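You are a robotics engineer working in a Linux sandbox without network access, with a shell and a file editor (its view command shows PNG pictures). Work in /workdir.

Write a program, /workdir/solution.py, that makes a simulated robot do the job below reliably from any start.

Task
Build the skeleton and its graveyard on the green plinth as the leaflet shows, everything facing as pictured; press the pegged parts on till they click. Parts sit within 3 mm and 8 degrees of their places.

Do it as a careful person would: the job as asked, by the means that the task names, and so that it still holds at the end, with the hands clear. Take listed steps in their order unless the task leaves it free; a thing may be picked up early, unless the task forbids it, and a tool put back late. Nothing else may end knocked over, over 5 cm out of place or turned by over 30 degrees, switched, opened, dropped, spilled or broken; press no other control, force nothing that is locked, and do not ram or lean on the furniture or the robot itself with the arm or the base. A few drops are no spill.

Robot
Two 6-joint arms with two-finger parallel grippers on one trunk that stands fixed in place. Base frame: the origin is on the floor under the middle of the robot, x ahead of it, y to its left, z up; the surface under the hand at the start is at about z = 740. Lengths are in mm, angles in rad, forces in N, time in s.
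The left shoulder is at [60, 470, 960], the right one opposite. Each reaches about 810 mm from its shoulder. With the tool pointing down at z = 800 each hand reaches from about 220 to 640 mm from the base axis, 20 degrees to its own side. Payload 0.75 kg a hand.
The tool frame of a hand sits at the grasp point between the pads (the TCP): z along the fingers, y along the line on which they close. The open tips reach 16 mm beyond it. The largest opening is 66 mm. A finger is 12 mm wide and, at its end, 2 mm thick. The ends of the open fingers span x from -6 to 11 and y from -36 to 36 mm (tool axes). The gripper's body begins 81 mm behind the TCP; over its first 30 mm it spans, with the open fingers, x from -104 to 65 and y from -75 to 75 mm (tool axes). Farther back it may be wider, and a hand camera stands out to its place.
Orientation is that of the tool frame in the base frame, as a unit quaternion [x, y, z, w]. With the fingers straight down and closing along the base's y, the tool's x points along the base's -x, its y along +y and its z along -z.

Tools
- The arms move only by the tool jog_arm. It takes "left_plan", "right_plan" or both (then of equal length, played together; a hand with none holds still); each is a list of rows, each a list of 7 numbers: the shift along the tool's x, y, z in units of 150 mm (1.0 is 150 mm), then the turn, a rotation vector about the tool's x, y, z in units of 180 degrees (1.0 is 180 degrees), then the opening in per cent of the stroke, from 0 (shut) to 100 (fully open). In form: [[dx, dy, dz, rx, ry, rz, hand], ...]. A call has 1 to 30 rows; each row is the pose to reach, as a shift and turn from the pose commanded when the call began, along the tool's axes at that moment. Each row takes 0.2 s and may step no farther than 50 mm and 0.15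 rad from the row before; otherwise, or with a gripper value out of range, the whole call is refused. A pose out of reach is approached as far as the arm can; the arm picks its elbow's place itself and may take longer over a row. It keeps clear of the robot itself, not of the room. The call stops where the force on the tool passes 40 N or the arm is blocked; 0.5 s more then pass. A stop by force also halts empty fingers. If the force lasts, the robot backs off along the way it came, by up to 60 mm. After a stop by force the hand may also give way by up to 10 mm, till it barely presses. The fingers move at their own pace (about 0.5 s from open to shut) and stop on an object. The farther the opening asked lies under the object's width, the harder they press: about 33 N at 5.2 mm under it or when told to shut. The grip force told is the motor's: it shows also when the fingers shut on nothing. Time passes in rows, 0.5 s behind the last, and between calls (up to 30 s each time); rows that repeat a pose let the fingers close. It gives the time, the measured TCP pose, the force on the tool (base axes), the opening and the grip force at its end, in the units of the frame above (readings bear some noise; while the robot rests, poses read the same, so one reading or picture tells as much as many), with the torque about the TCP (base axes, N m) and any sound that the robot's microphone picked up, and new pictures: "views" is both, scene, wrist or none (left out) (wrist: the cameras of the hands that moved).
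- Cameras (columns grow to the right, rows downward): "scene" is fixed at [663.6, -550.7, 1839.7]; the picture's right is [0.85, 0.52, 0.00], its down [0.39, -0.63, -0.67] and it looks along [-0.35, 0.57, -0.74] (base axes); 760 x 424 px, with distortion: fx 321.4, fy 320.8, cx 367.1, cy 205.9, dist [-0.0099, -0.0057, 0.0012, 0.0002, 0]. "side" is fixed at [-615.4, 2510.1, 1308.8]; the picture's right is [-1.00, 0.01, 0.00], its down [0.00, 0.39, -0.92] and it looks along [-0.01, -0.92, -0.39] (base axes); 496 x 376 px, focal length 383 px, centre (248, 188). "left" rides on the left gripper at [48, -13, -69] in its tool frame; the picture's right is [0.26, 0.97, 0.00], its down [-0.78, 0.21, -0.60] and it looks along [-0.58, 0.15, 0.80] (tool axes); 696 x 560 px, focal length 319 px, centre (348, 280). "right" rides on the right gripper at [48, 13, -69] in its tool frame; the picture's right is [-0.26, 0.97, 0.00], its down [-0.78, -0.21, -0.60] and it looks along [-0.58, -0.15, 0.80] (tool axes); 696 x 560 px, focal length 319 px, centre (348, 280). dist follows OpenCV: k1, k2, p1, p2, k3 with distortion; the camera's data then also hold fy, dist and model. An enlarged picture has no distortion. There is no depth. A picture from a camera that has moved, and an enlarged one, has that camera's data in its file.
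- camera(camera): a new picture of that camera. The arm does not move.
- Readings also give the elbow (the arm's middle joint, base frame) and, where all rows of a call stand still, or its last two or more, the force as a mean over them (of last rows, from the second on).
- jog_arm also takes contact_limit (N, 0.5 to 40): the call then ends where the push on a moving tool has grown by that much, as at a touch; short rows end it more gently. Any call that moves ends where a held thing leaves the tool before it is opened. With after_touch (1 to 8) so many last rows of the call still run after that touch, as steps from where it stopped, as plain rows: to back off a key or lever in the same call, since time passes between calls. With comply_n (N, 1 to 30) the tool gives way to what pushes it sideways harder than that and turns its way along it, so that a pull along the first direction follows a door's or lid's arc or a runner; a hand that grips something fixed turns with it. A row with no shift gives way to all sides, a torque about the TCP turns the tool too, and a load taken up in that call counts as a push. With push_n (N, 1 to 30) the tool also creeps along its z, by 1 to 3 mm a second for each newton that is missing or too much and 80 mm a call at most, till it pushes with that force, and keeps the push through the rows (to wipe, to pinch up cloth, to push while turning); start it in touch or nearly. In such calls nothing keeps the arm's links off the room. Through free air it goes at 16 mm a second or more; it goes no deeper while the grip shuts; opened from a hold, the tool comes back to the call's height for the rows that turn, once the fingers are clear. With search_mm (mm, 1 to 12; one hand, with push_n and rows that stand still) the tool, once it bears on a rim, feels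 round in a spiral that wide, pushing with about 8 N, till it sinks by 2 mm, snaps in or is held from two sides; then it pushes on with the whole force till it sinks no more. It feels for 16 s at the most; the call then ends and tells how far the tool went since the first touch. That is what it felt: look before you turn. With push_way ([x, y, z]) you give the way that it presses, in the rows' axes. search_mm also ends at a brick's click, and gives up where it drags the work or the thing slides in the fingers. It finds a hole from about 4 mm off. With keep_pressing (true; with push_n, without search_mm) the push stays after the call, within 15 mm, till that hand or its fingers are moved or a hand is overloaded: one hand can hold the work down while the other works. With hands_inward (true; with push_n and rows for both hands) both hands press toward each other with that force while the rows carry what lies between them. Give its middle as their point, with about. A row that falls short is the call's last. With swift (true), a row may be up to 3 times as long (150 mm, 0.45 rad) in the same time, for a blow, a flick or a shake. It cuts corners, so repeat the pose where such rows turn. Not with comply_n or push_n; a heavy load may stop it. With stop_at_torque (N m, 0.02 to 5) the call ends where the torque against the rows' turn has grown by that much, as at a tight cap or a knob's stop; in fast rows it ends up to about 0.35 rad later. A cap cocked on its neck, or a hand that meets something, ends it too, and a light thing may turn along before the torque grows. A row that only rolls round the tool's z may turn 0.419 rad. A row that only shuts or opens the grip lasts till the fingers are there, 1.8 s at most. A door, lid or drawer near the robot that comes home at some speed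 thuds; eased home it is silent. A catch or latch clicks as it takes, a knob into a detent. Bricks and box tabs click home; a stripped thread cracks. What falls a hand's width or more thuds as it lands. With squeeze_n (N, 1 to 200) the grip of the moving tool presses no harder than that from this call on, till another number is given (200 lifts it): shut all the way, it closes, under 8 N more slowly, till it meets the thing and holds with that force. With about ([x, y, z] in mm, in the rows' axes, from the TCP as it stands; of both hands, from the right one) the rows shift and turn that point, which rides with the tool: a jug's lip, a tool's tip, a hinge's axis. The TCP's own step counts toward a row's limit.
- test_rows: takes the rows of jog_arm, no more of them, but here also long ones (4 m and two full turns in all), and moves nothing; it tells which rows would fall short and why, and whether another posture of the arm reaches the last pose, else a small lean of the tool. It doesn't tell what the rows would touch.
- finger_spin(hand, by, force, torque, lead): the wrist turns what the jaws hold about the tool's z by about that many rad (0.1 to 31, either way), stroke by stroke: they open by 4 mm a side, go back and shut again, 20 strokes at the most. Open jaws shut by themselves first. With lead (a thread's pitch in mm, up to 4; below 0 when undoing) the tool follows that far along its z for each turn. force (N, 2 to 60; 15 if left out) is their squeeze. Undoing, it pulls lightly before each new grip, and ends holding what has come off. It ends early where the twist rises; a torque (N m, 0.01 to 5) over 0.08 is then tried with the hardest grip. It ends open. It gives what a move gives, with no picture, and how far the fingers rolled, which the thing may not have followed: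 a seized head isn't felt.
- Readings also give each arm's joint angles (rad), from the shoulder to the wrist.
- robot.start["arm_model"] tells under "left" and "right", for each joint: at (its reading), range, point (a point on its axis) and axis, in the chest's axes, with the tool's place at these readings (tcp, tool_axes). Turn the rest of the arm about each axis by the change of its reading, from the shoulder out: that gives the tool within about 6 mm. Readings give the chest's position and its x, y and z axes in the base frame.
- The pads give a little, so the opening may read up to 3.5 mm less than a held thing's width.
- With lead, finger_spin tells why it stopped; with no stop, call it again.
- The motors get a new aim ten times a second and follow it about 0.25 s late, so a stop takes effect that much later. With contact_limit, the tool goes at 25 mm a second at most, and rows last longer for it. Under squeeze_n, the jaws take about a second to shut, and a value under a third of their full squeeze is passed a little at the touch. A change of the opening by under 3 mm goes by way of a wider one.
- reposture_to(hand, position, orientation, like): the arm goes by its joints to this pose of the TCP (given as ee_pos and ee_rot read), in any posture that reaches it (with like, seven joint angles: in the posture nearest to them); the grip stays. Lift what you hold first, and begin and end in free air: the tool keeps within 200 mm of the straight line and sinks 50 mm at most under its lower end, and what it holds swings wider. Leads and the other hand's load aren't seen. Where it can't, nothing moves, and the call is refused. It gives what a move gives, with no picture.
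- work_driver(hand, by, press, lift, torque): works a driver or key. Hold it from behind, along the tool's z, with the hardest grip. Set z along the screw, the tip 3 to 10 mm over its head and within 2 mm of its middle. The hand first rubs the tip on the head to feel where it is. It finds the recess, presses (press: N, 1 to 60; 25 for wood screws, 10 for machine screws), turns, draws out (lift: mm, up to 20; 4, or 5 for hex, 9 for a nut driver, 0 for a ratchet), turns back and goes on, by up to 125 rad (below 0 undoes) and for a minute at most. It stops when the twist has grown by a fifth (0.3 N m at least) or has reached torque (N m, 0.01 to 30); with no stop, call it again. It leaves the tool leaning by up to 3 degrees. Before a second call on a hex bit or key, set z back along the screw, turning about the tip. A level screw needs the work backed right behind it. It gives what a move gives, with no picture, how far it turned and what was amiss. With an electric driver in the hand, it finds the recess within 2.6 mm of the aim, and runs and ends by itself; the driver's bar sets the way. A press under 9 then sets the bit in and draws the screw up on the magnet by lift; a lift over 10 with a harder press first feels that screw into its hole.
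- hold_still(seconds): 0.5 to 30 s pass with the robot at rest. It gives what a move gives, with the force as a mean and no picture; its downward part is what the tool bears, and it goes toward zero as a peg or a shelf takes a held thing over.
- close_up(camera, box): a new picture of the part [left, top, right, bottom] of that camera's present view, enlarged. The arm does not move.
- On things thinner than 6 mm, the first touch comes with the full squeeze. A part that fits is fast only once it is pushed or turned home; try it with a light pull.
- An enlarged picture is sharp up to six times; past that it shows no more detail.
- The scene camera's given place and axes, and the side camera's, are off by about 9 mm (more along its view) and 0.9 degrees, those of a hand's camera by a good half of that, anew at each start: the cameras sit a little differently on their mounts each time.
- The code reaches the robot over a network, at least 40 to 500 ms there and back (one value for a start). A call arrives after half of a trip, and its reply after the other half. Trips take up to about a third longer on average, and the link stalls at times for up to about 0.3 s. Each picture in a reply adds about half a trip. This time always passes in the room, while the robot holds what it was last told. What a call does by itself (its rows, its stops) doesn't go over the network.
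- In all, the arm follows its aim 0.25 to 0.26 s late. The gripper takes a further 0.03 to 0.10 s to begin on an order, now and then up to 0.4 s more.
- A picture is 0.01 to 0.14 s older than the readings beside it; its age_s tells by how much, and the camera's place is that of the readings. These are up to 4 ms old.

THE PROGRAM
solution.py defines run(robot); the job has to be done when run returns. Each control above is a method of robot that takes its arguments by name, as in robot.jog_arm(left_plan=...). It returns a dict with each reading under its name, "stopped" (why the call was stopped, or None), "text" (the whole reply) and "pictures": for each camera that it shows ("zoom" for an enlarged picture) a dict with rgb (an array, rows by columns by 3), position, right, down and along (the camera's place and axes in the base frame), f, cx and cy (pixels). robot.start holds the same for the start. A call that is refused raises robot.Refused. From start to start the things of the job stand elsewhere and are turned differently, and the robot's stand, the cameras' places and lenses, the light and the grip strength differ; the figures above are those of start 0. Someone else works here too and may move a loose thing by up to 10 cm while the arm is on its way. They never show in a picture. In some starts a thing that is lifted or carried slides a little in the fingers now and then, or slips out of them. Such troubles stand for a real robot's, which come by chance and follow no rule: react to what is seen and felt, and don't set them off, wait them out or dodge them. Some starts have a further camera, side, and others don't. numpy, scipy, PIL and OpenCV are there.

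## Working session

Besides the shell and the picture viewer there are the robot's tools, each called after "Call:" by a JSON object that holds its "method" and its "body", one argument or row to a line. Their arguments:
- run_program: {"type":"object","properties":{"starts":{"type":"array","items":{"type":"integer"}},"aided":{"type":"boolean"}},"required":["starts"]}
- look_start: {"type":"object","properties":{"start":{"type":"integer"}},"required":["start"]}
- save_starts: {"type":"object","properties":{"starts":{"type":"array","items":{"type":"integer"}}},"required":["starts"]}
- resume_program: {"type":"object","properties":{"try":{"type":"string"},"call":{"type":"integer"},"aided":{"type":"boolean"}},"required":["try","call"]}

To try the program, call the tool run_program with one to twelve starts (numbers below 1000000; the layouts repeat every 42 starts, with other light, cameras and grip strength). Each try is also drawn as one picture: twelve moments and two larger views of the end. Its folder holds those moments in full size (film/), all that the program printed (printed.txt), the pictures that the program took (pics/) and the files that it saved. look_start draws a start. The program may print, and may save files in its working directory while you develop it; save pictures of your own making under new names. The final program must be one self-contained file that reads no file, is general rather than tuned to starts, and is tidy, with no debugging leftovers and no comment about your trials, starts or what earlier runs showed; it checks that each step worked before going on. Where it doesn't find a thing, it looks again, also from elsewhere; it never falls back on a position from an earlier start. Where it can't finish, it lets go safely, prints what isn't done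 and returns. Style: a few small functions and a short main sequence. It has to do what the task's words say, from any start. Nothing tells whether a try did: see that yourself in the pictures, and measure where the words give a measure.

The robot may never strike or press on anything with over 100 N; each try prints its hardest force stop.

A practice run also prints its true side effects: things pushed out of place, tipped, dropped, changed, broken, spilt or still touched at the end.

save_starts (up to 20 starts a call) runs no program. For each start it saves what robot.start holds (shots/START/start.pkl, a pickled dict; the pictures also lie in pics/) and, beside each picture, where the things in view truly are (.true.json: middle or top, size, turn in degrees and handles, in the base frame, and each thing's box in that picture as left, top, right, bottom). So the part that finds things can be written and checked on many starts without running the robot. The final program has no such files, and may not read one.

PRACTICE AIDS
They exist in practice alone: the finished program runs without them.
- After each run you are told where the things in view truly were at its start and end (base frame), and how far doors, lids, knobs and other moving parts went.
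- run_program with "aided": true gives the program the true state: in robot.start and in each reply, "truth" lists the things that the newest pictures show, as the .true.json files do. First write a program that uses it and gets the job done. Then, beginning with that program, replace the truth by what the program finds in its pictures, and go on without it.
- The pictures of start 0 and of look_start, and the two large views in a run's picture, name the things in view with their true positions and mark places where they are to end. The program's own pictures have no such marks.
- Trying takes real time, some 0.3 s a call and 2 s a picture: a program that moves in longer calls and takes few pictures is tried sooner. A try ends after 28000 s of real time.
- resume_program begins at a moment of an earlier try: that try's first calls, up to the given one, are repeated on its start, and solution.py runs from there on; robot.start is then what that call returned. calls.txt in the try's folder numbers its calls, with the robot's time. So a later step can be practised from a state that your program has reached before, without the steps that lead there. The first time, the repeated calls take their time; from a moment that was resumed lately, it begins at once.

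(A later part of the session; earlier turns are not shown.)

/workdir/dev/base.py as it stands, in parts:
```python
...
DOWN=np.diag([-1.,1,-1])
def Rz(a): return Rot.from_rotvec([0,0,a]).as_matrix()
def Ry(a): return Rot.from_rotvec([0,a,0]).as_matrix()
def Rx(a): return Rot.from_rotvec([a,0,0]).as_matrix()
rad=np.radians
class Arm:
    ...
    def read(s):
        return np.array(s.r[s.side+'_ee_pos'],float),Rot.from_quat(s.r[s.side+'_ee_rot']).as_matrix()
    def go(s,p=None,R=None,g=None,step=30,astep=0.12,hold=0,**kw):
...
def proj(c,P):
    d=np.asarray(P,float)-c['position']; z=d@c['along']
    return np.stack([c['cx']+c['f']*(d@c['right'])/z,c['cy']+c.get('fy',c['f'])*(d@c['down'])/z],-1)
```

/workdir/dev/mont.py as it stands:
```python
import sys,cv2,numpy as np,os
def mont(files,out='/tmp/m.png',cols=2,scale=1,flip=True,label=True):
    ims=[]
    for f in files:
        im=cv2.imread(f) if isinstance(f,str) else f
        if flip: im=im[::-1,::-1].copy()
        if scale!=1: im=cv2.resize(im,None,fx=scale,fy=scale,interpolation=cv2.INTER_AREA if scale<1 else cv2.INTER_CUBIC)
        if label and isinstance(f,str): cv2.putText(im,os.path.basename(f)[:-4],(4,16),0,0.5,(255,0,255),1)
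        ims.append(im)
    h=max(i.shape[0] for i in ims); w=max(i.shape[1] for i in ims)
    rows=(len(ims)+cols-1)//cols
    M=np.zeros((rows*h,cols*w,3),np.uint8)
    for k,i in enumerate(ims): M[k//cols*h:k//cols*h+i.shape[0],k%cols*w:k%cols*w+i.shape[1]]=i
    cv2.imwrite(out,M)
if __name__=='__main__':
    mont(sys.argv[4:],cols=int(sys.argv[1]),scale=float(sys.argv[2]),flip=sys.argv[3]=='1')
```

View /tmp/m.png

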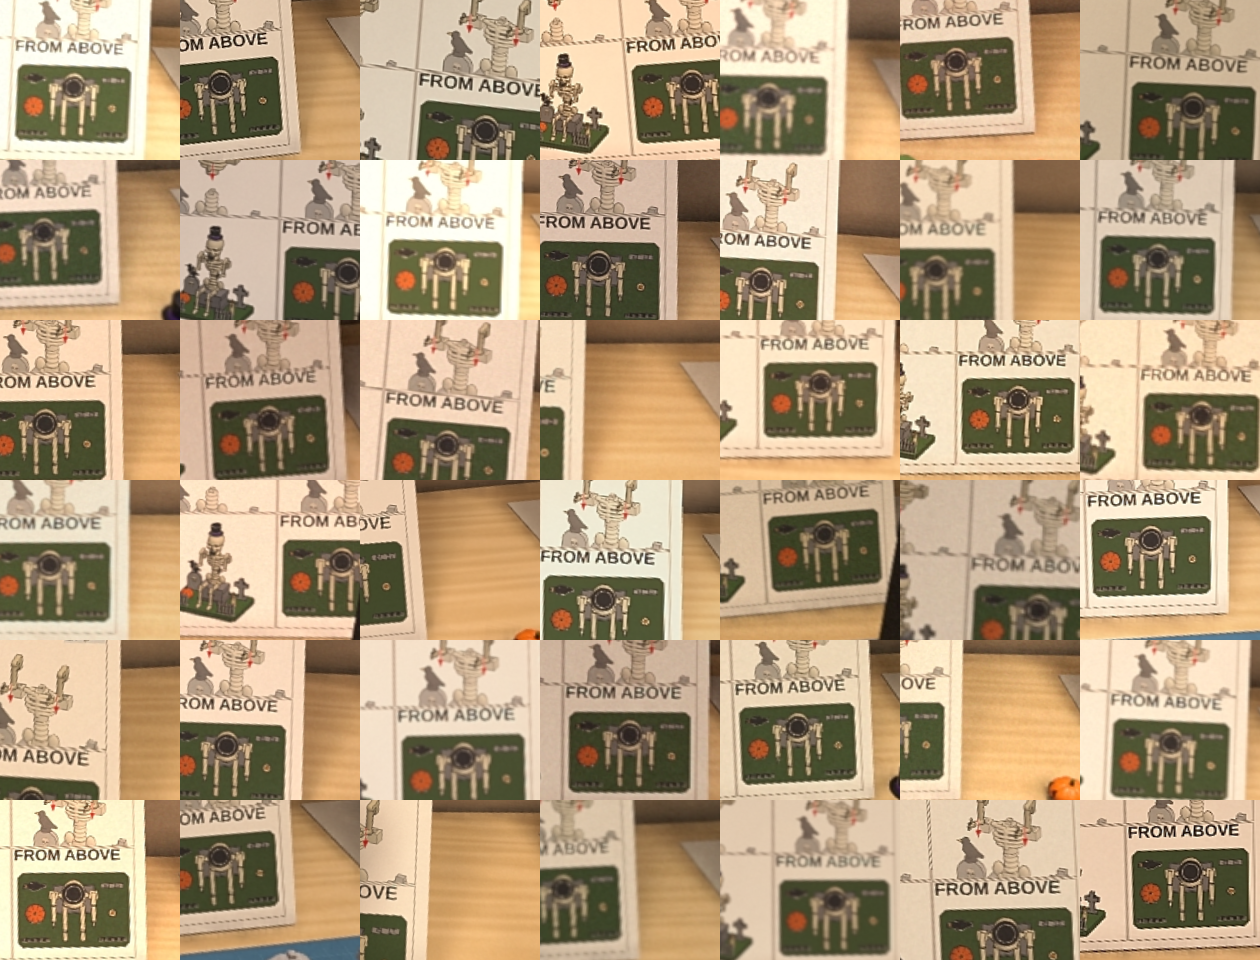

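Call:
{"method": "run_program", "body": {
  "starts": [0]
}}

```text
start 0: the program ran to its end; ended at 17 s after 13 calls; force stops 0; side effects: none; picture: runs/007_start0/film.png
truly, at the start (base frame, mm): graveyard plinth middle [421.0, -101.0, 771.0], turned -135.0 degrees; gravestone middle [486.0, -260.0, 776.0], turned -90.0 degrees; grave cross middle [486.0, -336.0, 779.0], turned -90.0 degrees; picket fence middle [431.0, -260.0, 766.0], turned -90.0 degrees; picket fence middle [431.0, -336.0, 766.0], turned -90.0 degrees; toy candle middle [388.0, -298.0, 770.0], turned -90.0 degrees; leg bone middle [464.0, 169.0, 767.0], turned 180.0 degrees; arm bone middle [465.0, 93.0, 768.0], turned 180.0 degrees; leg bone middle [464.0, 131.0, 767.0], turned 180.0 degrees; arm bone middle [465.0, 55.0, 768.0], turned 180.0 degrees; grinning pumpkin middle [220.0, -148.0, 755.0], turned 99.0 degrees; raven middle [233.0, -206.0, 757.0], turned 78.0 degrees; pelvis middle [472.0, 232.0, 753.0], turned 179.0 degrees; backbone middle [335.0, 226.0, 758.0], turned -136.0 degrees; ribcage middle [212.0, 63.0, 765.0], turned -77.0 degrees; grinning skull middle [354.0, 86.0, 773.0], turned -74.0 degrees
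truly, at the end (base frame, mm): graveyard plinth middle [421.0, -101.0, 771.0], turned -135.0 degrees; gravestone middle [486.0, -260.0, 776.0], turned -90.0 degrees; grave cross middle [486.0, -336.0, 779.0], turned -90.0 degrees; picket fence middle [431.0, -260.0, 766.0], turned -90.0 degrees; picket fence middle [431.0, -336.0, 766.0], turned -90.0 degrees; toy candle middle [388.0, -298.0, 770.0], turned -90.0 degrees; leg bone middle [464.0, 169.0, 767.0], turned 180.0 degrees; arm bone middle [465.0, 93.0, 768.0], turned 180.0 degrees; leg bone middle [464.0, 131.0, 767.0], turned 180.0 degrees; arm bone middle [465.0, 55.0, 768.0], turned 180.0 degrees; grinning pumpkin middle [220.0, -148.0, 755.0], turned 99.0 degrees; raven middle [233.0, -206.0, 757.0], turned 78.0 degrees; pelvis middle [472.0, 232.0, 753.0], turned 179.0 degrees; backbone middle [335.0, 226.0, 758.0], turned -136.0 degrees; ribcage middle [212.0, 63.0, 765.0], turned -77.0 degrees; grinning skull middle [354.0, 86.0, 773.0], turned -74.0 degrees
```

```bash
cd /workdir/runs/007_start0; python3 ../../dev/mont.py 2 1 0 panel10.png panel20.png panel22.png panel23.png; cd /workdir; python3 dev/mont.py 3 0.6 0 shots/{5,12,24,30,35,37}/pics/000_scene.png; cp /tmp/m.png /tmp/m1.png; cd runs/007_start0; python3 ../../dev/mont.py 2 1 0 panel10.png panel20.png panel22.png panel23.png
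```

```text
(no output)
```

View /tmp/m.png

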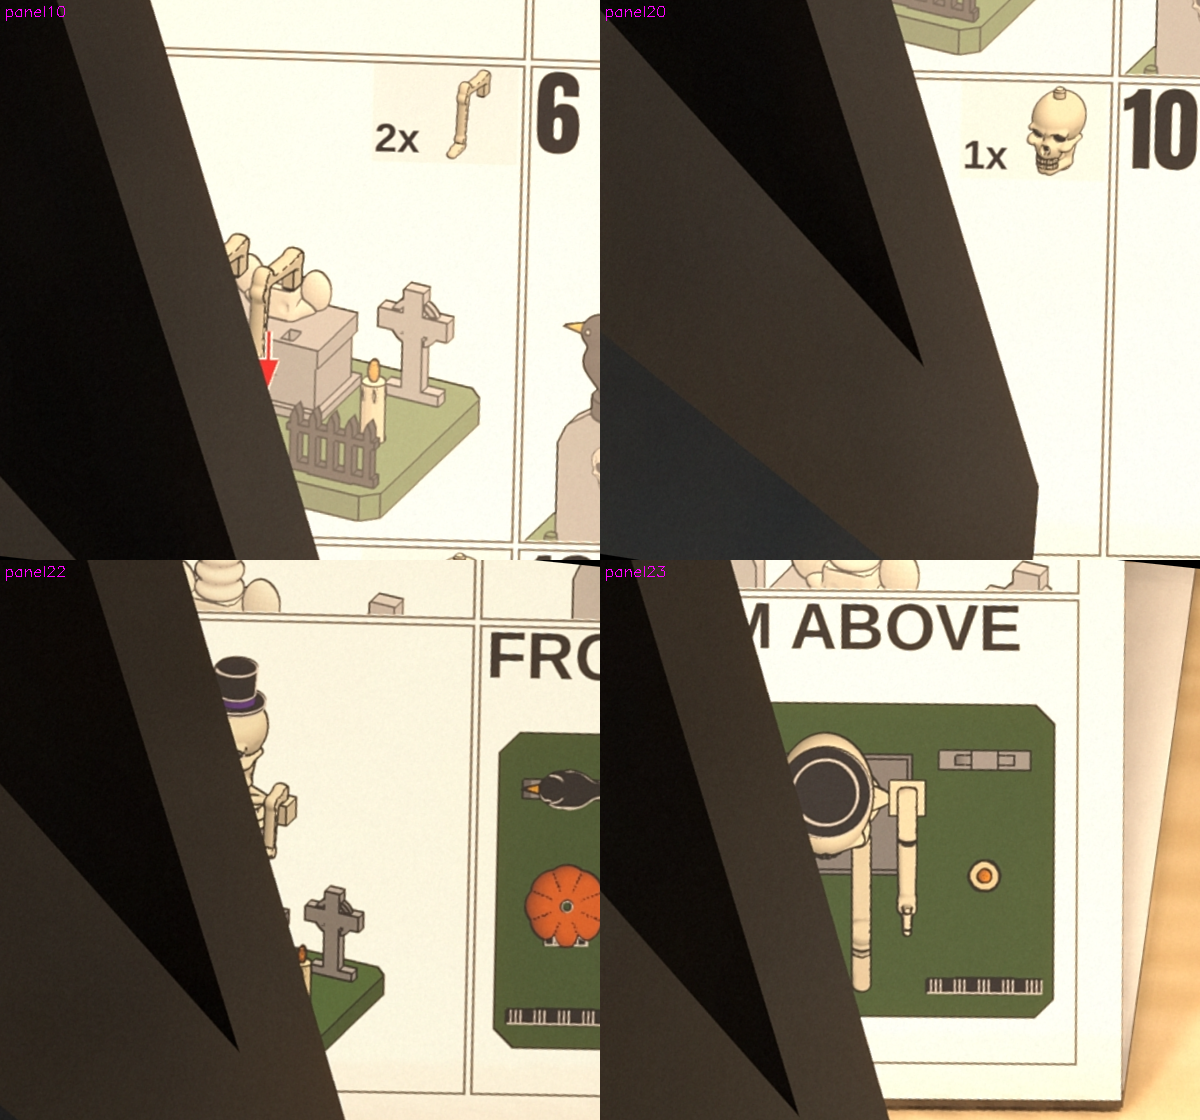

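View /tmp/m1.png

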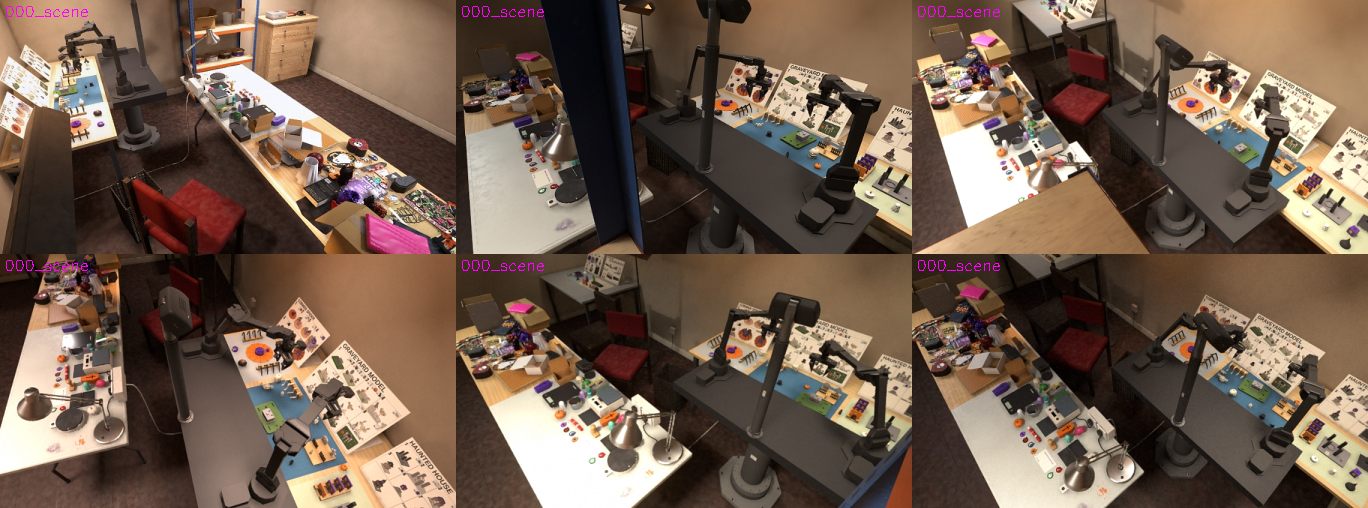

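```bash
cd /workdir; df -h . | tail -1; cat > dev/logw.py <<'E'
import pickle as _pk, cv2 as _cv2, time as _time
class Logged:
    """Development wrapper: records every call and reply."""
    def __init__(s,robot):
        s._r=robot; s.start=robot.start; s.Refused=robot.Refused; s._f=open('log.pkl','wb'); s.n=0; s._put('start',{},robot.start)
    def _put(s,name,kw,r):
        q=dict(r); q['pictures']={c:{**p,'rgb':_cv2.imencode('.jpg',p['rgb'],[_cv2.IMWRITE_JPEG_QUALITY,97,_cv2.IMWRITE_JPEG_SAMPLING_FACTOR,_cv2.IMWRITE_JPEG_SAMPLING_FACTOR_444])[1]} for c,p in r.get('pictures',{}).items()}
        _pk.dump((name,kw,q),s._f); s._f.flush()
    def note(s,what,**kw):
        _pk.dump(('note',dict(what=what,**kw),{}),s._f); s._f.flush()
    def __getattr__(s,name):
        def call(**kw):
            r=getattr(s._r,name)(**kw); s.n+=1; s._put(name,kw,r); return r
        return call
E
cat > dev/rl.py <<'E'
import pickle,cv2,glob
class Pic(dict):
    def __getitem__(s,k):
        v=dict.__getitem__(s,k)
        if k=='rgb' and v.ndim<3: return cv2.imdecode(v,1)
        return v
def load(run):
    d=run if '/' in str(run) else sorted(glob.glob(f'/workdir/runs/{int(run):03d}_*'))[0]
    L=[]
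    with open(d+'/log.pkl','rb') as f:
        while True:
            try: n,kw,r=pickle.load(f)
            except (EOFError,pickle.UnpicklingError): break
            if 'pictures' in r: r['pictures']={c:Pic(p) for c,p in r['pictures'].items()}
            L.append((n,kw,r))
    return L
E
cat >> dev/base.py <<'E'
def ik(side,p,R):
    s=1 if side=='left' else -1
    d=np.asarray(p)-200*R[:,2]-[60,470*s,960]; D=np.linalg.norm(d)
    if D>600: return None
    az=np.arctan2(d[1],d[0]); el=np.arctan2(d[2],np.hypot(*d[:2]))
    fore=el-np.arccos((D*D+300**2-306**2)/(2*D*300))
    F=Rz(az)@Ry(-fore)
    M=F.T@R
    z=M[:,2]; q6=np.arccos(z[0]); q5=np.arctan2(z[1],-z[2])
    N=(Rx(q5)@Ry(q6)).T@M
    q7=np.arctan2(N[1,0],-N[2,0])
    return D,az,q5,q6,q7
E
cat dev/base.py dev/logw.py > solution.py; cat >> solution.py <<'E'
def run(robot):
    robot=Logged(robot)
    a=Arm(robot,'right'); l=Arm(robot,'left')
    l.go([300,350,1050])
    rng=np.random.default_rng(0)
    C=np.array([421,-101,770.])
    poses=[]
    for yaw in [-60,-30,0,30,60,90,120,150,180]:
        k=0
        while k<4:
            R=Rz(rad(yaw+rng.uniform(-15,15)))@Ry(rad(rng.uniform(-25,25)))@Rx(rad(rng.uniform(-15,15)))@DOWN
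            dist=rng.uniform(170,330)
            look=R@np.array([-0.25,-0.07,0.96])
            p=C-look*dist-R@[48,13,-69]
            q=ik('right',p,R)
            if q is None or q[0]>585 or p[2]<860 or abs(q[4])>2.8 or q[3]>2.1 or p[0]<300: continue
            k+=1; poses.append((p,R))
    for p,R in poses:
        r=a.go(p,R,views='wrist',hold=1); robot.note('cmd',p=a.p,R=a.R)
        print(np.round(p),np.round(a.read()[0]-p,1),np.round(np.degrees(Rot.from_matrix(a.read()[1]@R.T).as_rotvec()),1),r['right_contact_force'],r['right_joint angles'],np.round(ik('right',*a.read()) or 0,3))
E
```

```text
/dev/vda        252G  1.8G   80G   3% /
```

Call:
{"method": "run_program", "body": {
  "starts": [0,42]
}}

```text
start 0: the program ran to its end; ended at 85 s after 37 calls; force stops 0; side effects: none; picture: runs/008_start0/film.png
truly, at the start (base frame, mm): graveyard plinth middle [421.0, -101.0, 771.0], turned -135.0 degrees; gravestone middle [486.0, -260.0, 776.0], turned -90.0 degrees; grave cross middle [486.0, -336.0, 779.0], turned -90.0 degrees; picket fence middle [431.0, -260.0, 766.0], turned -90.0 degrees; picket fence middle [431.0, -336.0, 766.0], turned -90.0 degrees; toy candle middle [388.0, -298.0, 770.0], turned -90.0 degrees; leg bone middle [464.0, 169.0, 767.0], turned 180.0 degrees; arm bone middle [465.0, 93.0, 768.0], turned 180.0 degrees; leg bone middle [464.0, 131.0, 767.0], turned 180.0 degrees; arm bone middle [465.0, 55.0, 768.0], turned 180.0 degrees; grinning pumpkin middle [220.0, -148.0, 755.0], turned 99.0 degrees; raven middle [233.0, -206.0, 757.0], turned 78.0 degrees; pelvis middle [472.0, 232.0, 753.0], turned 179.0 degrees; backbone middle [335.0, 226.0, 758.0], turned -136.0 degrees; ribcage middle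 [212.0, 63.0, 765.0], turned -77.0 degrees; grinning skull middle [354.0, 86.0, 773.0], turned -74.0 degrees
truly, at the end (base frame, mm): graveyard plinth middle [421.0, -101.0, 771.0], turned -135.0 degrees; gravestone middle [486.0, -260.0, 776.0], turned -90.0 degrees; grave cross middle [486.0, -336.0, 779.0], turned -90.0 degrees; picket fence middle [431.0, -260.0, 766.0], turned -90.0 degrees; picket fence middle [431.0, -336.0, 766.0], turned -90.0 degrees; toy candle middle [388.0, -298.0, 770.0], turned -90.0 degrees; leg bone middle [464.0, 169.0, 767.0], turned 180.0 degrees; arm bone middle [465.0, 93.0, 768.0], turned 180.0 degrees; leg bone middle [464.0, 131.0, 767.0], turned 180.0 degrees; arm bone middle [465.0, 55.0, 768.0], turned 180.0 degrees; grinning pumpkin middle [220.0, -148.0, 755.0], turned 99.0 degrees; raven middle [233.0, -206.0, 757.0], turned 78.0 degrees; pelvis middle [472.0, 232.0, 753.0], turned 179.0 degrees; backbone middle [335.0, 226.0, 758.0], turned -136.0 degrees; ribcage middle [212.0, 63.0, 765.0], turned -77.0 degrees; grinning skull middle [354.0, 86.0, 773.0], turned -74.0 degrees
89] [ 5.5036e+02  1.0320e+00 -3.6100e-01  1.5210e+00 -4.8800e-01]
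[392. -90. 971.] [ -1.8   0.5 -11.5] [-1.4  1.   0.7] [0.5, 1.4, -2.8] [0.922, 0.618, 0.0, 1.0, -0.166, 1.623, -0.454] [ 5.57761e+02  9.21000e-01 -1.66000e-01  1.62300e+00 -4.52000e-01]
[ 432. -149. 1012.] [ -0.6   0.3 -10.9] [-0.7  1.  -0.3] [-0.1, 1.0, -3.4] [0.688, 0.48, 0.0, 1.086, 0.059, 1.578, -1.337] [ 5.46988e+02  6.87000e-01  6.10000e-02  1.57700e+00 -1.33900e+00]
[ 434. -175.  986.] [ 0.6  1.4 -6.1] [-0.3  0.5 -0.4] [7.2, 6.2, 0.3] [0.599, 0.353, 0.0, 1.368, 0.178, 1.323, -1.66] [ 5.05041e+02  5.98000e-01  1.79000e-01  1.32400e+00 -1.65900e+00]
[ 420. -145. 1016.] [-1.4 -1.1  1.3] [0.5 0.3 0.1] [-6.0, -6.0, -2.8] [0.737, 0.379, 0.0, 1.194, -0.002, 1.485, -1.559] [ 5.32147e+02  7.36000e-01 -1.00000e-03  1.48600e+00 -1.56000e+00]
[ 430. -177.  953.] [ 0.3  2.6 -5. ] [-0.3  0.7 -0.1] [7.6, 4.6, 1.0] [0.572, 0.332, 0.0, 1.524, 0.267, 1.148, -1.778] [ 4.77572e+02  5.73000e-01  2.67000e-01  1.15100e+00 -1.77900e+00]
[ 409. -132.  943.] [-0.5 -2.2  1.3] [ 0.2  0.2 -0.6] [-3.6, -4.7, -0.4] [0.773, 0.358, 0.0, 1.482, -0.017, 1.131, -1.868] [ 4.84884e+02  7.73000e-01 -1.50000e-02  1.13000e+00 -1.86600e+00]
[ 456. -113.  889.] [-1.   1.1  1.9] [ 0.3 -0.1  0.5] [-10.2, -7.2, -1.2] [0.649, 0.852, 0.0, 0.822, 0.232, 1.634, -1.902] [ 5.76574e+02  6.49000e-01  2.34000e-01  1.63600e+00 -1.90000e+00]
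[ 387. -115.  920.] [ 1.6  0.6 -6. ] [-0.4  0.4  0.3] [5.5, 7.2, -1.0] [0.899, 0.379, 0.0, 1.566, -0.213, 1.014, -1.648] [ 4.68846e+02  8.98000e-01 -2.11000e-01  1.01200e+00 -1.64900e+00]
[ 382. -114.  920.] [ 2.9 -0.5 -5.5] [-0.4  0.3  0.1] [5.6, 6.6, -1.1] [0.918, 0.37, 0.0, 1.585, -0.253, 1.011, -1.379] [ 4.6574e+02  9.1800e-01 -2.5200e-01  1.0100e+00 -1.3790e+00]
[ 455. -117.  868.] [-1.3  1.8  1.4] [-0.2  0.  -0.1] [-10.0, -8.2, -0.3] [0.613, 0.894, 0.0, 0.836, 0.326, 1.625, -2.724] [ 5.75074e+02  6.12000e-01  3.28000e-01  1.62600e+00 -2.72500e+00]
[ 409. -104.  889.] [ 2.1  1.  -7.5] [-0.4  0.8  0.2] [7.3, 6.1, -0.3] [0.833, 0.557, 0.0, 1.367, -0.07, 1.136, -2.482] [ 5.05381e+02  8.32000e-01 -6.90000e-02  1.13900e+00 -2.48000e+00]
[ 394. -145.  947.] [-1.3  1.5 -4.5] [-0.2  0.3  0.6] [4.8, 4.2, 0.0] [0.784, 0.218, 0.0, 1.723, -0.023, 0.878, -2.388] [ 4.37588e+02  7.83000e-01 -2.20000e-02  8.78000e-01 -2.38800e+00]
[ 387. -107. 1016.] [-2.2 -3.  -0.4] [0.1 0.2 0.1] [-4.9, -6.9, -2.1] [0.93, 0.344, 0.0, 1.272, -0.234, 1.396, -2.032] [ 5.20469e+02  9.31000e-01 -2.34000e-01  1.39900e+00 -2.02900e+00]

start 42: the program ran to its end; ended at 63 s after 37 calls; force stops 0; side effects: none; picture: runs/008_start42/film.png
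truly, at the start (base frame, mm): graveyard plinth middle [421.0, -101.0, 771.0], turned -135.0 degrees; gravestone middle [486.0, -260.0, 776.0], turned -90.0 degrees; grave cross middle [486.0, -336.0, 779.0], turned -90.0 degrees; picket fence middle [431.0, -260.0, 766.0], turned -90.0 degrees; picket fence middle [431.0, -336.0, 766.0], turned -90.0 degrees; toy candle middle [388.0, -298.0, 770.0], turned -90.0 degrees; leg bone middle [464.0, 169.0, 767.0], turned 180.0 degrees; arm bone middle [465.0, 93.0, 768.0], turned 180.0 degrees; leg bone middle [464.0, 131.0, 767.0], turned 180.0 degrees; arm bone middle [465.0, 55.0, 768.0], turned 180.0 degrees; grinning pumpkin middle [220.0, -148.0, 755.0], turned 99.0 degrees; raven middle [233.0, -206.0, 757.0], turned 78.0 degrees; pelvis middle [472.0, 232.0, 753.0], turned 179.0 degrees; backbone middle [335.0, 226.0, 758.0], turned -136.0 degrees; ribcage middle [212.0, 63.0, 765.0], turned -77.0 degrees; grinning skull middle [354.0, 86.0, 773.0], turned -74.0 degrees
truly, at the end (base frame, mm): graveyard plinth middle [421.0, -101.0, 771.0], turned -135.0 degrees; gravestone middle [486.0, -260.0, 776.0], turned -90.0 degrees; grave cross middle [486.0, -336.0, 779.0], turned -90.0 degrees; picket fence middle [431.0, -260.0, 766.0], turned -90.0 degrees; picket fence middle [431.0, -336.0, 766.0], turned -90.0 degrees; toy candle middle [388.0, -298.0, 770.0], turned -90.0 degrees; leg bone middle [464.0, 169.0, 767.0], turned 180.0 degrees; arm bone middle [465.0, 93.0, 768.0], turned 180.0 degrees; leg bone middle [464.0, 131.0, 767.0], turned 180.0 degrees; arm bone middle [465.0, 55.0, 768.0], turned 180.0 degrees; grinning pumpkin middle [220.0, -148.0, 755.0], turned 99.0 degrees; raven middle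 [233.0, -206.0, 757.0], turned 78.0 degrees; pelvis middle [472.0, 232.0, 753.0], turned 179.0 degrees; backbone middle [335.0, 226.0, 758.0], turned -136.0 degrees; ribcage middle [212.0, 63.0, 765.0], turned -77.0 degrees; grinning skull middle [354.0, 86.0, 773.0], turned -74.0 degrees
41e+02  1.03100e+00 -3.58000e-01  1.52500e+00 -4.97000e-01]
[392. -90. 971.] [ -1.7  -0.2 -12.1] [-1.4  0.9  0.5] [-0.3, 0.3, -3.5] [0.92, 0.616, 0.0, 1.007, -0.166, 1.618, -0.449] [ 5.56807e+02  9.20000e-01 -1.66000e-01  1.61700e+00 -4.48000e-01]
[ 432. -149. 1012.] [ -1.9   0.8 -10.2] [-1.   1.1 -0.3] [1.4, 3.1, -2.6] [0.691, 0.482, 0.0, 1.08, 0.056, 1.587, -1.337] [ 5.47605e+02  6.91000e-01  5.70000e-02  1.58600e+00 -1.33400e+00]
[ 434. -175.  986.] [-0.1  1.7 -6.3] [-0.4  0.9 -0.2] [8.6, 5.3, 0.0] [0.597, 0.358, 0.0, 1.361, 0.182, 1.332, -1.662] [ 5.05765e+02  5.98000e-01  1.82000e-01  1.33100e+00 -1.66100e+00]
[ 420. -145. 1016.] [-2.6 -1.   1. ] [ 0.3 -0.  -0. ] [-6.4, -5.6, -3.2] [0.74, 0.375, 0.0, 1.201, -0.007, 1.478, -1.553] [ 5.30852e+02  7.40000e-01 -7.00000e-03  1.48000e+00 -1.55400e+00]
[ 430. -177.  953.] [ 1.7  1.8 -4.9] [-0.5  0.6 -0.7] [8.0, 4.9, 0.3] [0.572, 0.333, 0.0, 1.518, 0.262, 1.152, -1.77] [ 4.78083e+02  5.72000e-01  2.62000e-01  1.15100e+00 -1.76900e+00]
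[ 409. -132.  943.] [-1.4 -1.1  0.5] [ 0.1  0.5 -0.6] [-4.3, -4.4, -0.6] [0.775, 0.36, 0.0, 1.48, -0.012, 1.133, -1.866] [ 4.85647e+02  7.75000e-01 -1.10000e-02  1.13500e+00 -1.86600e+00]
[ 456. -113.  889.] [-1.7 -0.   1.3] [ 0.  -0.1  0.1] [-9.1, -6.6, -0.7] [0.651, 0.846, 0.0, 0.833, 0.229, 1.632, -1.895] [ 5.75548e+02  6.50000e-01  2.30000e-01  1.63100e+00 -1.89400e+00]
[ 387. -115.  920.] [ 0.4  0.8 -4.7] [-0.3  0.4 -0. ] [4.2, 6.9, -0.5] [0.901, 0.375, 0.0, 1.569, -0.213, 1.016, -1.641] [ 4.68794e+02  9.00000e-01 -2.12000e-01  1.01600e+00 -1.64000e+00]
[ 382. -114.  920.] [ 2.6 -0.9 -5.7] [-0.3  0.3 -0.2] [5.6, 6.3, -0.7] [0.918, 0.37, 0.0, 1.587, -0.255, 1.009, -1.374] [ 4.65284e+02  9.18000e-01 -2.53000e-01  1.00900e+00 -1.37400e+00]
[ 455. -117.  868.] [-1.9  1.5  2.2] [ 0.1  0.1 -0.3] [-11.2, -5.9, -0.3] [0.611, 0.887, 0.0, 0.846, 0.332, 1.62, -2.728] [ 5.73853e+02  6.10000e-01  3.33000e-01  1.61800e+00 -2.72700e+00]
[ 409. -104.  889.] [-0.   0.3 -6.8] [-0.5  0.9  0.1] [7.0, 7.1, -0.7] [0.834, 0.552, 0.0, 1.372, -0.07, 1.14, -2.477] [ 5.04241e+02  8.35000e-01 -6.90000e-02  1.14100e+00 -2.47500e+00]
[ 394. -145.  947.] [-1.5  2.8 -3.8] [-0.5  0.3  0.4] [6.6, 6.5, 0.3] [0.789, 0.222, 0.0, 1.716, -0.031, 0.885, -2.375] [ 4.39395e+02  7.88000e-01 -2.90000e-02  8.87000e-01 -2.37700e+00]
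[ 387. -107. 1016.] [-0.9 -3.3 -0.5] [-0.   0.2  0. ] [-4.0, -7.4, -1.7] [0.929, 0.347, 0.0, 1.267, -0.237, 1.401, -2.03] [ 5.21228e+02  9.29000e-01 -2.35000e-01  1.40200e+00 -2.03000e+00]
```

```bash
cd /workdir; ls runs; cat runs/008*/printed.txt | cut -c1-170 | head -20
```

```text
004_start0
005_start0
006_start0
007_start0
008_start0
008_start42
[ 450. -143.  971.] [-2.8 -0.3  1. ] [-0.   0.3  0.8] [-7.9, -4.4, -1.2] [0.559, 0.527, 0.0, 1.145, 0.37, 1.473, 1.401] [5.39217e+02 5.59000e-01 3.68000e-01 1.47600e+00 1
[379. -73. 880.] [ 0.8 -1.   1.2] [-0.1 -0.1 -0.1] [-4.3, -7.1, 0.8] [1.054, 0.632, 0.0, 1.293, -0.445, 1.269, 2.035] [ 5.16826e+02  1.05500e+00 -4.47000e-01  1.27000e+00
[433. -83. 928.] [-1.   1.   2.4] [-0.  -0.4 -0.2] [-10.6, -9.0, -1.8] [0.792, 0.799, 0.0, 0.763, 0.04, 1.679, 1.653] [5.81567e+02 7.92000e-01 3.90000e-02 1.67600e+00 1.6
[ 345.  -82. 1005.] [ 1.8  1.2 -5.5] [-0.7  0.3  0.1] [4.2, 7.5, 0.7] [1.018, 0.307, 0.0, 1.386, -0.208, 1.271, 2.03] [ 5.01927e+02  1.01800e+00 -2.09000e-01  1.27000e+00
[ 425. -116.  924.] [-2.   0.1  2. ] [ 0.   0.2 -0.5] [-7.1, -6.3, -0.4] [0.709, 0.546, 0.0, 1.237, 0.168, 1.33, 1.112] [5.2544e+02 7.0900e-01 1.6800e-01 1.3280e+00 1.112
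[ 437. -114.  911.] [-1.9  1.5  0.4] [0.  0.2 0.6] [-7.6, -6.0, -0.8] [0.688, 0.639, 0.0, 1.127, 0.197, 1.401, 1.358] [5.41709e+02 6.87000e-01 1.98000e-01 1.40400e+00 1.3
[ 440. -148.  911.] [-0.5  2.4 -7.4] [-0.3  1.  -0.2] [8.2, 4.9, -1.1] [0.546, 0.536, 0.0, 1.377, 0.436, 1.227, 0.974] [5.03303e+02 5.48000e-01 4.34000e-01 1.22700e+00 9.
[392. -91. 913.] [-1.5 -1.3  1.3] [ 0.2 -0.1  0.1] [-5.1, -5.6, -0.6] [0.909, 0.504, 0.0, 1.344, -0.152, 1.218, 1.436] [ 5.08471e+02  9.10000e-01 -1.54000e-01  1.21500e+0
[ 450. -126.  895.] [-0.4 -0.3  0.8] [ 0.1  0.2 -0.2] [-8.5, -5.9, -0.5] [0.602, 0.703, 0.0, 1.086, 0.321, 1.449, 0.791] [5.47029e+02 6.03000e-01 3.20000e-01 1.44800e+00 
[375. -99. 878.] [ 1.1 -0.2 -7. ] [-0.6  0.5 -0. ] [4.5, 7.7, -2.8] [0.998, 0.452, 0.0, 1.634, -0.431, 0.904, 1.061] [ 4.55879e+02  9.99000e-01 -4.30000e-01  9.04000e-01 
[360. -54. 937.] [ 1.4 -3.1  0.8] [-0.2 -0.1  0.2] [-4.0, -8.9, -0.8] [1.068, 0.637, 0.0, 1.066, -0.332, 1.527, 1.171] [ 5.49465e+02  1.06800e+00 -3.32000e-01  1.52800e+0
[ 311. -100.  982.] [ 4.8 -1.  -5. ] [-0.8 -0.1 -0.1] [3.5, 7.7, 0.1] [1.093, 0.204, 0.0, 1.627, -0.323, 1.14, 1.262] [ 4.57254e+02  1.09400e+00 -3.25000e-01  1.14000e+00
[ 397. -114.  985.] [-2.2 -0.   1.3] [ 0.1  0.1 -0.3] [-6.9, -7.0, -1.6] [0.808, 0.469, 0.0, 1.15, 0.017, 1.518, 0.152] [5.38061e+02 8.09000e-01 1.80000e-02 1.51700e+00 1
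[ 361. -167.  991.] [-0.7  2.4 -2.3] [-0.3  0.3  0.4] [5.3, 4.6, 1.1] [0.747, 0.091, 0.0, 1.724, 0.117, 1.073, 0.166] [4.37356e+02 7.46000e-01 1.16000e-01 1.07400e+00 1.6
[ 393.  -95. 1008.] [-0.6 -2.3  1. ] [0.2 0.2 0.2] [-6.5, -8.3, -3.6] [0.846, 0.555, 0.0, 0.932, -0.009, 1.696, 0.442] [ 5.65413e+02  8.46000e-01 -8.00000e-03  1.69700e+0
[ 446. -101.  865.] [-1.1 -0.2  2.2] [-0.3  0.2 -0.1] [-8.6, -6.9, -0.1] [0.714, 0.873, 0.0, 0.845, 0.138, 1.588, 0.431] [5.7443e+02 7.1300e-01 1.3700e-01 1.5880e+00 4.30
[ 405. -186.  921.] [-1.   3.4 -4.3] [-0.1  0.4  0. ] [6.7, 5.0, -1.4] [0.541, 0.239, 0.0, 1.817, 0.468, 0.88, -0.916] [417.041   0.541   0.469   0.876  -0.915]
[ 429. -140.  866.] [-1.7 -1.6  0.5] [ 0.   0.3 -0.5] [-7.0, -4.0, 0.0] [0.579, 0.485, 0.0, 1.6, 0.478, 0.934, -0.983] [462.241   0.578   0.479   0.933  -0.984]
[ 437. -146.  945.] [-0.4 -0.9  1.1] [-0.1  0.2 -0.2] [-8.0, -4.9, -2.1] [0.609, 0.534, 0.0, 1.199, 0.253, 1.445, -0.398] [ 5.31445e+02  6.10000e-01  2.52000e-01  1.44500
[ 421. -141.  893.] [ 2.3 -0.7 -5.4] [-0.7  0.7 -0.5] [7.5, 5.2, -2.1] [0.632, 0.461, 0.0, 1.536, 0.298, 1.025, -0.442] [ 4.74684e+02  6.31000e-01  3.00000e-01  1.02200e+
```

```bash
cd /workdir; python3 - <<'E'
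import sys; sys.path.insert(0,'dev')
from rl import *; from mont import mont
L=load('runs/008_start0'); P=[r['pictures']['right'] for n,k,r in L if n=='jog_arm' and r['pictures']]
mont([P[i]['rgb'][...,::-1].copy() for i in (1,9,15,29)],cols=2,flip=False)
E
```

```text
(no output)
```

View /tmp/m.png

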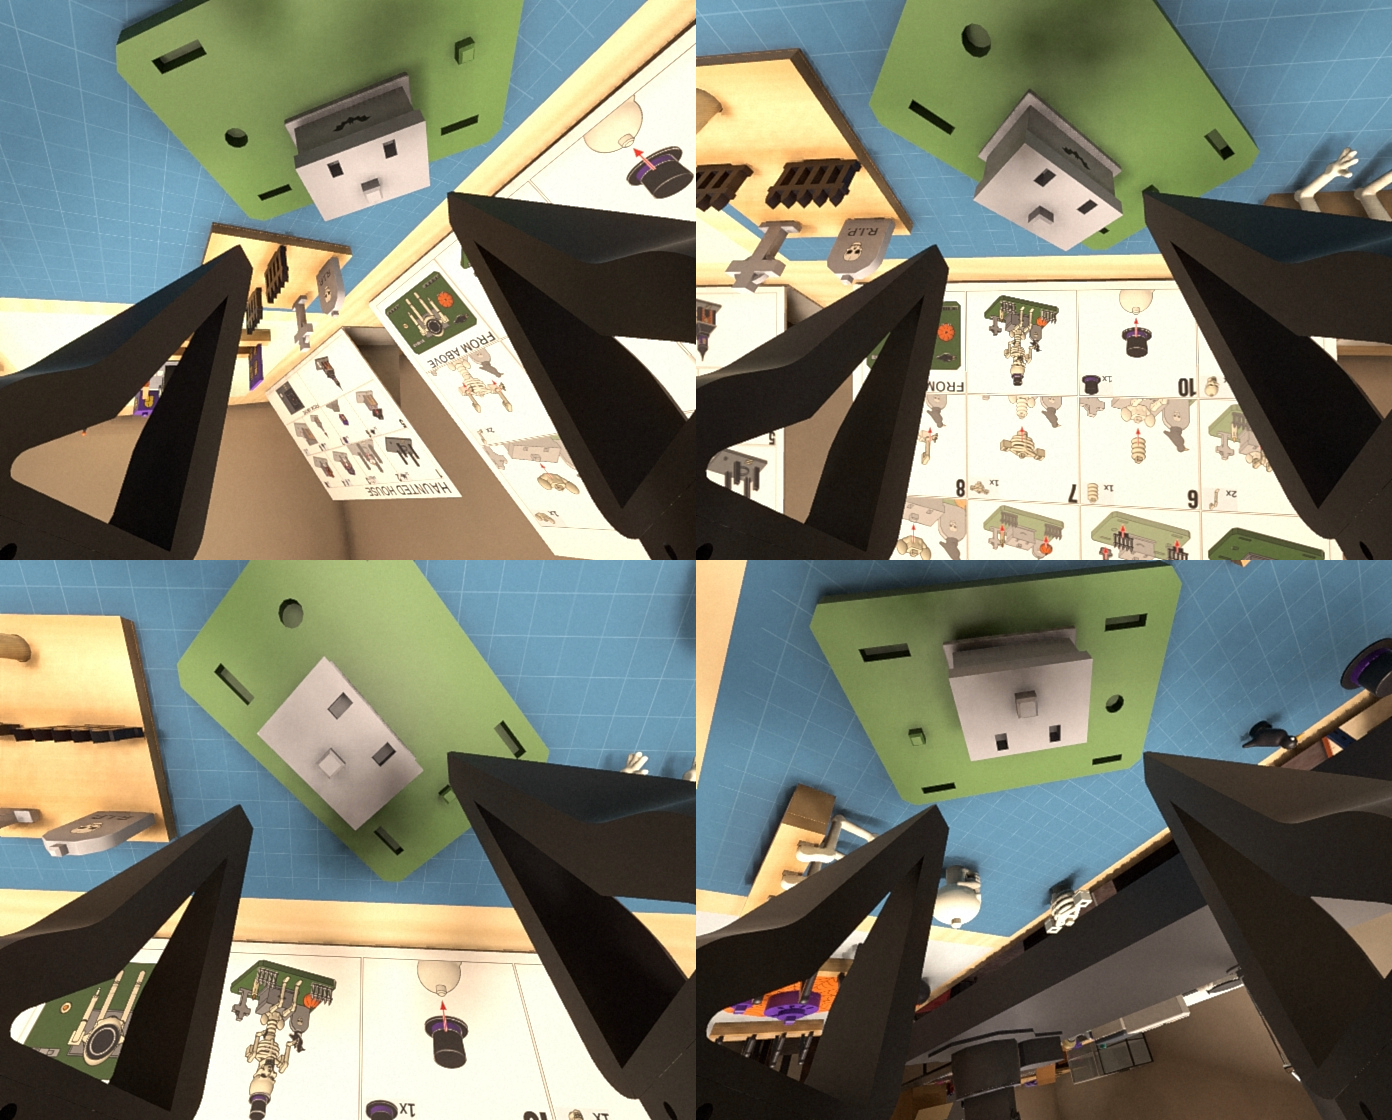

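```bash
cd /workdir; cat > dev/vis.py <<'E'
import numpy as np, cv2
from scipy.spatial import ConvexHull
from scipy.spatial.transform import Rotation
rad=np.radians
def pose(p=(0,0,0),w=(0,0,0)):
    T=np.eye(4); T[:3,:3]=Rotation.from_rotvec(w).as_matrix(); T[:3,3]=p; return T
def twist(T): return np.r_[T[:3,3],Rotation.from_matrix(T[:3,:3]).as_rotvec()]
def apply(T,P): return np.asarray(P)@T[:3,:3].T+T[:3,3]
inv=np.linalg.inv
def unit(v): return v/np.linalg.norm(v,axis=-1,keepdims=True)
def box(x,y,z0,z1,at=(0,0)):
    return np.array([[at[0]+i*x/2,at[1]+j*y/2,z] for z in (z0,z1) for i,j in((-1,-1),(1,-1),(1,1),(-1,1))],float)
def ring(r,z,at=(0,0),n=20):
    a=np.arange(n)*2*np.pi/n
    return np.c_[at[0]+r*np.cos(a),at[1]+r*np.sin(a),np.full(n,z)]
def peg(w,z0,z1,at=(0,0),c=1.2,ch=None):
    return np.r_[box(w,w,z0,z1-(ch or c),at),box(w-2*c,w-2*c,z1,z1,at)]
def ball(c,r,n=None):
    r=np.ones(3)*r
    n=n or int(np.clip(r.max()*14,40,300)); k=np.arange(n)+.5; z=1-2*k/n; a=k*2.399963; s=np.sqrt(1-z*z)
    return np.c_[s*np.cos(a),s*np.sin(a),z]*r*(1+2/n)+c
def rod(a,b,r,r2=None): return np.r_[ball(a,r),ball(b,r2 or r)]
class Shape:
    def __init__(s,solids,rims=(),step=1.5,counts=None):
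        s.solids=solids
        s.planes=[];rows=[];own=[]
        for k,V in enumerate(solids):
            h=ConvexHull(V); eq=h.equations
            s.planes.append(eq[np.unique(eq.round(5),axis=0,return_index=True)[1]])
            for f,(tri,nb) in enumerate(zip(h.simplices,h.neighbors)):
                for i in range(3):
                    if nb[i]>f and eq[f,:3]@eq[nb[i],:3]<0.99999:
                        rows.append(np.r_[V[tri[i-1]],V[tri[i-2]],eq[f,:3],eq[nb[i],:3],k])
        for loop,n in rims:
            rows+=[np.r_[a,b,n,n,-1] for a,b in zip(loop,np.roll(loop,1,0))]
        rows=np.array(rows); d=rows[:,3:6]-rows[:,:3]; ln=np.linalg.norm(d,axis=1)
        n=np.ceil(ln/step).astype(int) if counts is None else counts; s.counts=n
        i=np.repeat(np.arange(len(n)),n); t=(np.concatenate([np.arange(m) for m in n])+.5)/n[i]
        s.P=rows[i,:3]+d[i]*t[:,None]; s.T=unit(d)[i]; s.na=rows[i,6:9]; s.nb=rows[i,9:12]; s.own=rows[i,12].astype(int); s.len=(ln/n)[i]
        s.crease=((s.na*s.nb).sum(1)<0.5)|(s.own<0)
        s.balls=[((V.min(0)+V.max(0))/2,np.linalg.norm(np.ptp(V,axis=0))/2) for V in solids]
    def hides(s,P,eye,own=None,grow=-0.05):
        hid=np.zeros(len(P),bool); D=eye-P; U=unit(D)
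        for k,(eq,(c,r)) in enumerate(zip(s.planes,s.balls)):
            near=np.linalg.norm(np.cross(c-P,U),axis=1)<r+max(grow,0)
            i=np.flatnonzero(near&~hid&(True if own is None else own!=k))
            h=P[i]@eq[:,:3].T+eq[:,3]-grow; v=D[i]@eq[:,:3].T
            t=-h/np.where(np.abs(v)<1e-9,1e-9,v)
            hid[i]=np.where(v<-1e-9,t,0).max(1,initial=0)<np.where(v>=-1e-9,t,1).min(1,initial=1)
        return hid
    def visible(s,eye):
        v=eye-s.P; a=(s.na*v).sum(1)>0; b=(s.nb*v).sum(1)>0
        i=np.flatnonzero((a!=b)|(a&s.crease))
        return i[~s.hides(s.P[i],eye,s.own[i])]
class View:
    def __init__(s,pic):
        s.rgb=pic['rgb']; s.f=pic['f']; s.c=np.array([pic['cx'],pic['cy']])-.5
        M=np.c_[pic['right'],pic['down'],pic['along']]; u,_,vt=np.linalg.svd(M)
        s.T=np.eye(4); s.T[:3,:3]=u@vt; s.T[:3,3]=pic['position']
        s.img=cv2.GaussianBlur(np.sqrt(s.rgb.astype('f')/255+.01),(0,0),.7)
        s.mask=np.ones(s.rgb.shape[:2],np.uint8)
    def px(s,Pc): return s.c+s.f*Pc[...,:2]/np.maximum(Pc[...,2:],1)
    def ok(s,uv):
        i=np.rint(uv).astype(int); h,w=s.mask.shape
        m=(i[:,0]>2)&(i[:,1]>2)&(i[:,0]<w-3)&(i[:,1]<h-3)
        m[m]=s.mask[i[m,1],i[m,0]]>0
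        return m
    def profile(s,uv,n,reach):
        k=np.arange(-reach-1,reach+2); t=np.c_[-n[:,1],n[:,0]]
        g=0
        for o in(-1.5,0,1.5):
            m=(uv[:,None]+n[:,None]*k[None,:,None]+o*t[:,None]).astype('f')
            g=g+cv2.remap(s.img,m[...,0],m[...,1],cv2.INTER_LINEAR,borderMode=cv2.BORDER_REPLICATE)/3
        return np.linalg.norm(g[:,2:]-g[:,:-2],axis=2)/2
def normals(view,T,P,Tn):
    Pc=apply(T,P); uv=view.px(Pc); t=view.px(apply(T,P+.1*Tn))-uv; l=np.linalg.norm(t,axis=1)+1e-9
    return Pc,uv,np.c_[t[:,1],-t[:,0]]/l[:,None],l*10
def match(view,uv,n,reach):
    g=view.profile(uv,n,reach+1); k=np.arange(-reach,reach+1)
    mid=g[:,1:-1]; peak=(mid>=g[:,:-2])&(mid>=g[:,2:])
    sc=peak*(mid/(mid+.03))*np.exp(-.5*(k/(.7*reach))**2)
    j=sc.argmax(1); r=np.arange(len(j)); a,b,c=g[r,j],g[r,j+1],g[r,j+2]
    off=k[j]+np.clip(.5*(a-c)/np.minimum(a-2*b+c,-1e-9),-.5,.5)
    return off,peak[r,j]*b*b/(b*b+.012**2)
def fit(shape,view,T,sig=(20,20,20,.1,.1,.1),reaches=(24,16,10,6,4,3,3),others=(),T0=None,full=False):
    """T: shape in camera"""
    T0=T if T0 is None else T0; Wp=np.diag(1/np.array(sig,float)**2)
    for reach in reaches:
        i=shape.visible(inv(T)[:3,3])
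        Pc,uv,n,l=normals(view,T,shape.P[i],shape.T[i]); m=view.ok(uv)&(Pc[:,2]>20)
        for sh,To in others: m[m]=~sh.hides(apply(inv(To),Pc[m]),inv(To)[:3,3],grow=1)
        i,uv,n,l=i[m],uv[m],n[m],l[m]
        if len(i)<8: return (T,0,None) if full else (T,0)
        off,w=match(view,uv,n,reach); tgt=uv+n*off[:,None]; wl=np.minimum(shape.len[i]*l,6)/6
        for it in range(4):
            Pc=apply(T,shape.P[i]); e=((tgt-view.px(Pc))*n).sum(1)
            g=view.f/Pc[:,2:]*np.c_[n,-(n*Pc[:,:2]).sum(1)/Pc[:,2]]@T[:3,:3]
            J=np.c_[g,np.cross(shape.P[i],g)]
            s=max(.6,reach*(.5,.3,.2,.15)[it]); W=w*wl/(1+(e/s)**2)**2/s**2*.2
            H=J.T@(J*W[:,None])+Wp
            d=np.linalg.solve(H,J.T@(W*e)-Wp@twist(inv(T0)@T)); T=T@pose(d[:3],d[3:])
    score=(w*wl/(1+(e/1.)**2)).sum()/wl.sum()
    return (T,score,dict(i=i,tgt=tgt,n=n,w=w*wl,e=e,H=H)) if full else (T,score)
def draw(im,shape,view,T,col=(255,0,255),k=1):
    i=shape.visible(inv(T)[:3,3])
    for a,b in zip(view.px(apply(T,shape.P[i]-shape.T[i]*shape.len[i,None]*.25)),view.px(apply(T,shape.P[i]+shape.T[i]*shape.len[i,None]*.25))):
        if np.abs(np.r_[a,b]).max()<5000: cv2.line(im,tuple(np.int32(((a+.5)*k-.5)*16)),tuple(np.int32(((b+.5)*k-.5)*16)),col,1,cv2.LINE_AA,4)
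    return im
E
cat > dev/t1.py <<'E'
import sys; sys.path.insert(0,'dev')
from rl import *; from mont import mont; from vis import *
L=load('runs/008_start0'); P=[r['pictures']['right'] for n,k,r in L if n=='jog_arm' and r['pictures']]
def slab(h,c): return np.r_[box(190,130-2*c,0,h),box(190-2*c,130,0,h)]
sh=Shape([slab(14,8)],step=3)
W=pose([421,-101,740],[0,0,rad(-135)])
ims=[]
for k in (15,29):
    v=View(P[k]); r,g,b=v.img.transpose(2,0,1); gr=np.clip((g-np.maximum(r,b))*8,0,1); v.img=np.dstack([gr]*3)
    T=inv(v.T)@W; T,s=fit(sh,v,T,reaches=(40,30,20,10,5,3)); print(s,twist(inv(W)@v.T@T))
    for z in (14,54):
        Q=np.array([[-100,70,z],[100,70,z],[100,-70,z],[-100,-70,z]],float)
        H=cv2.getPerspectiveTransform(v.px(apply(T,Q)).astype('f'),np.array([[0,0],[600,0],[600,420],[0,420]],'f'))
        ims.append(cv2.warpPerspective(draw(v.rgb[...,::-1].copy(),sh,v,T),H,(600,420)))
mont(ims,flip=False)
E
python3 dev/t1.py
```

```text
0.8874338404994915 [-1.04855280e+01 -6.91236577e+00 -4.77015734e+00 -1.33373979e-02
  3.96546695e-02 -7.80419927e-04]
0.6279526308277188 [-1.51790800e+01 -9.11194420e+00 -4.71087833e+00 -2.73303202e-02
  4.08361287e-02  1.01647284e-02]
```

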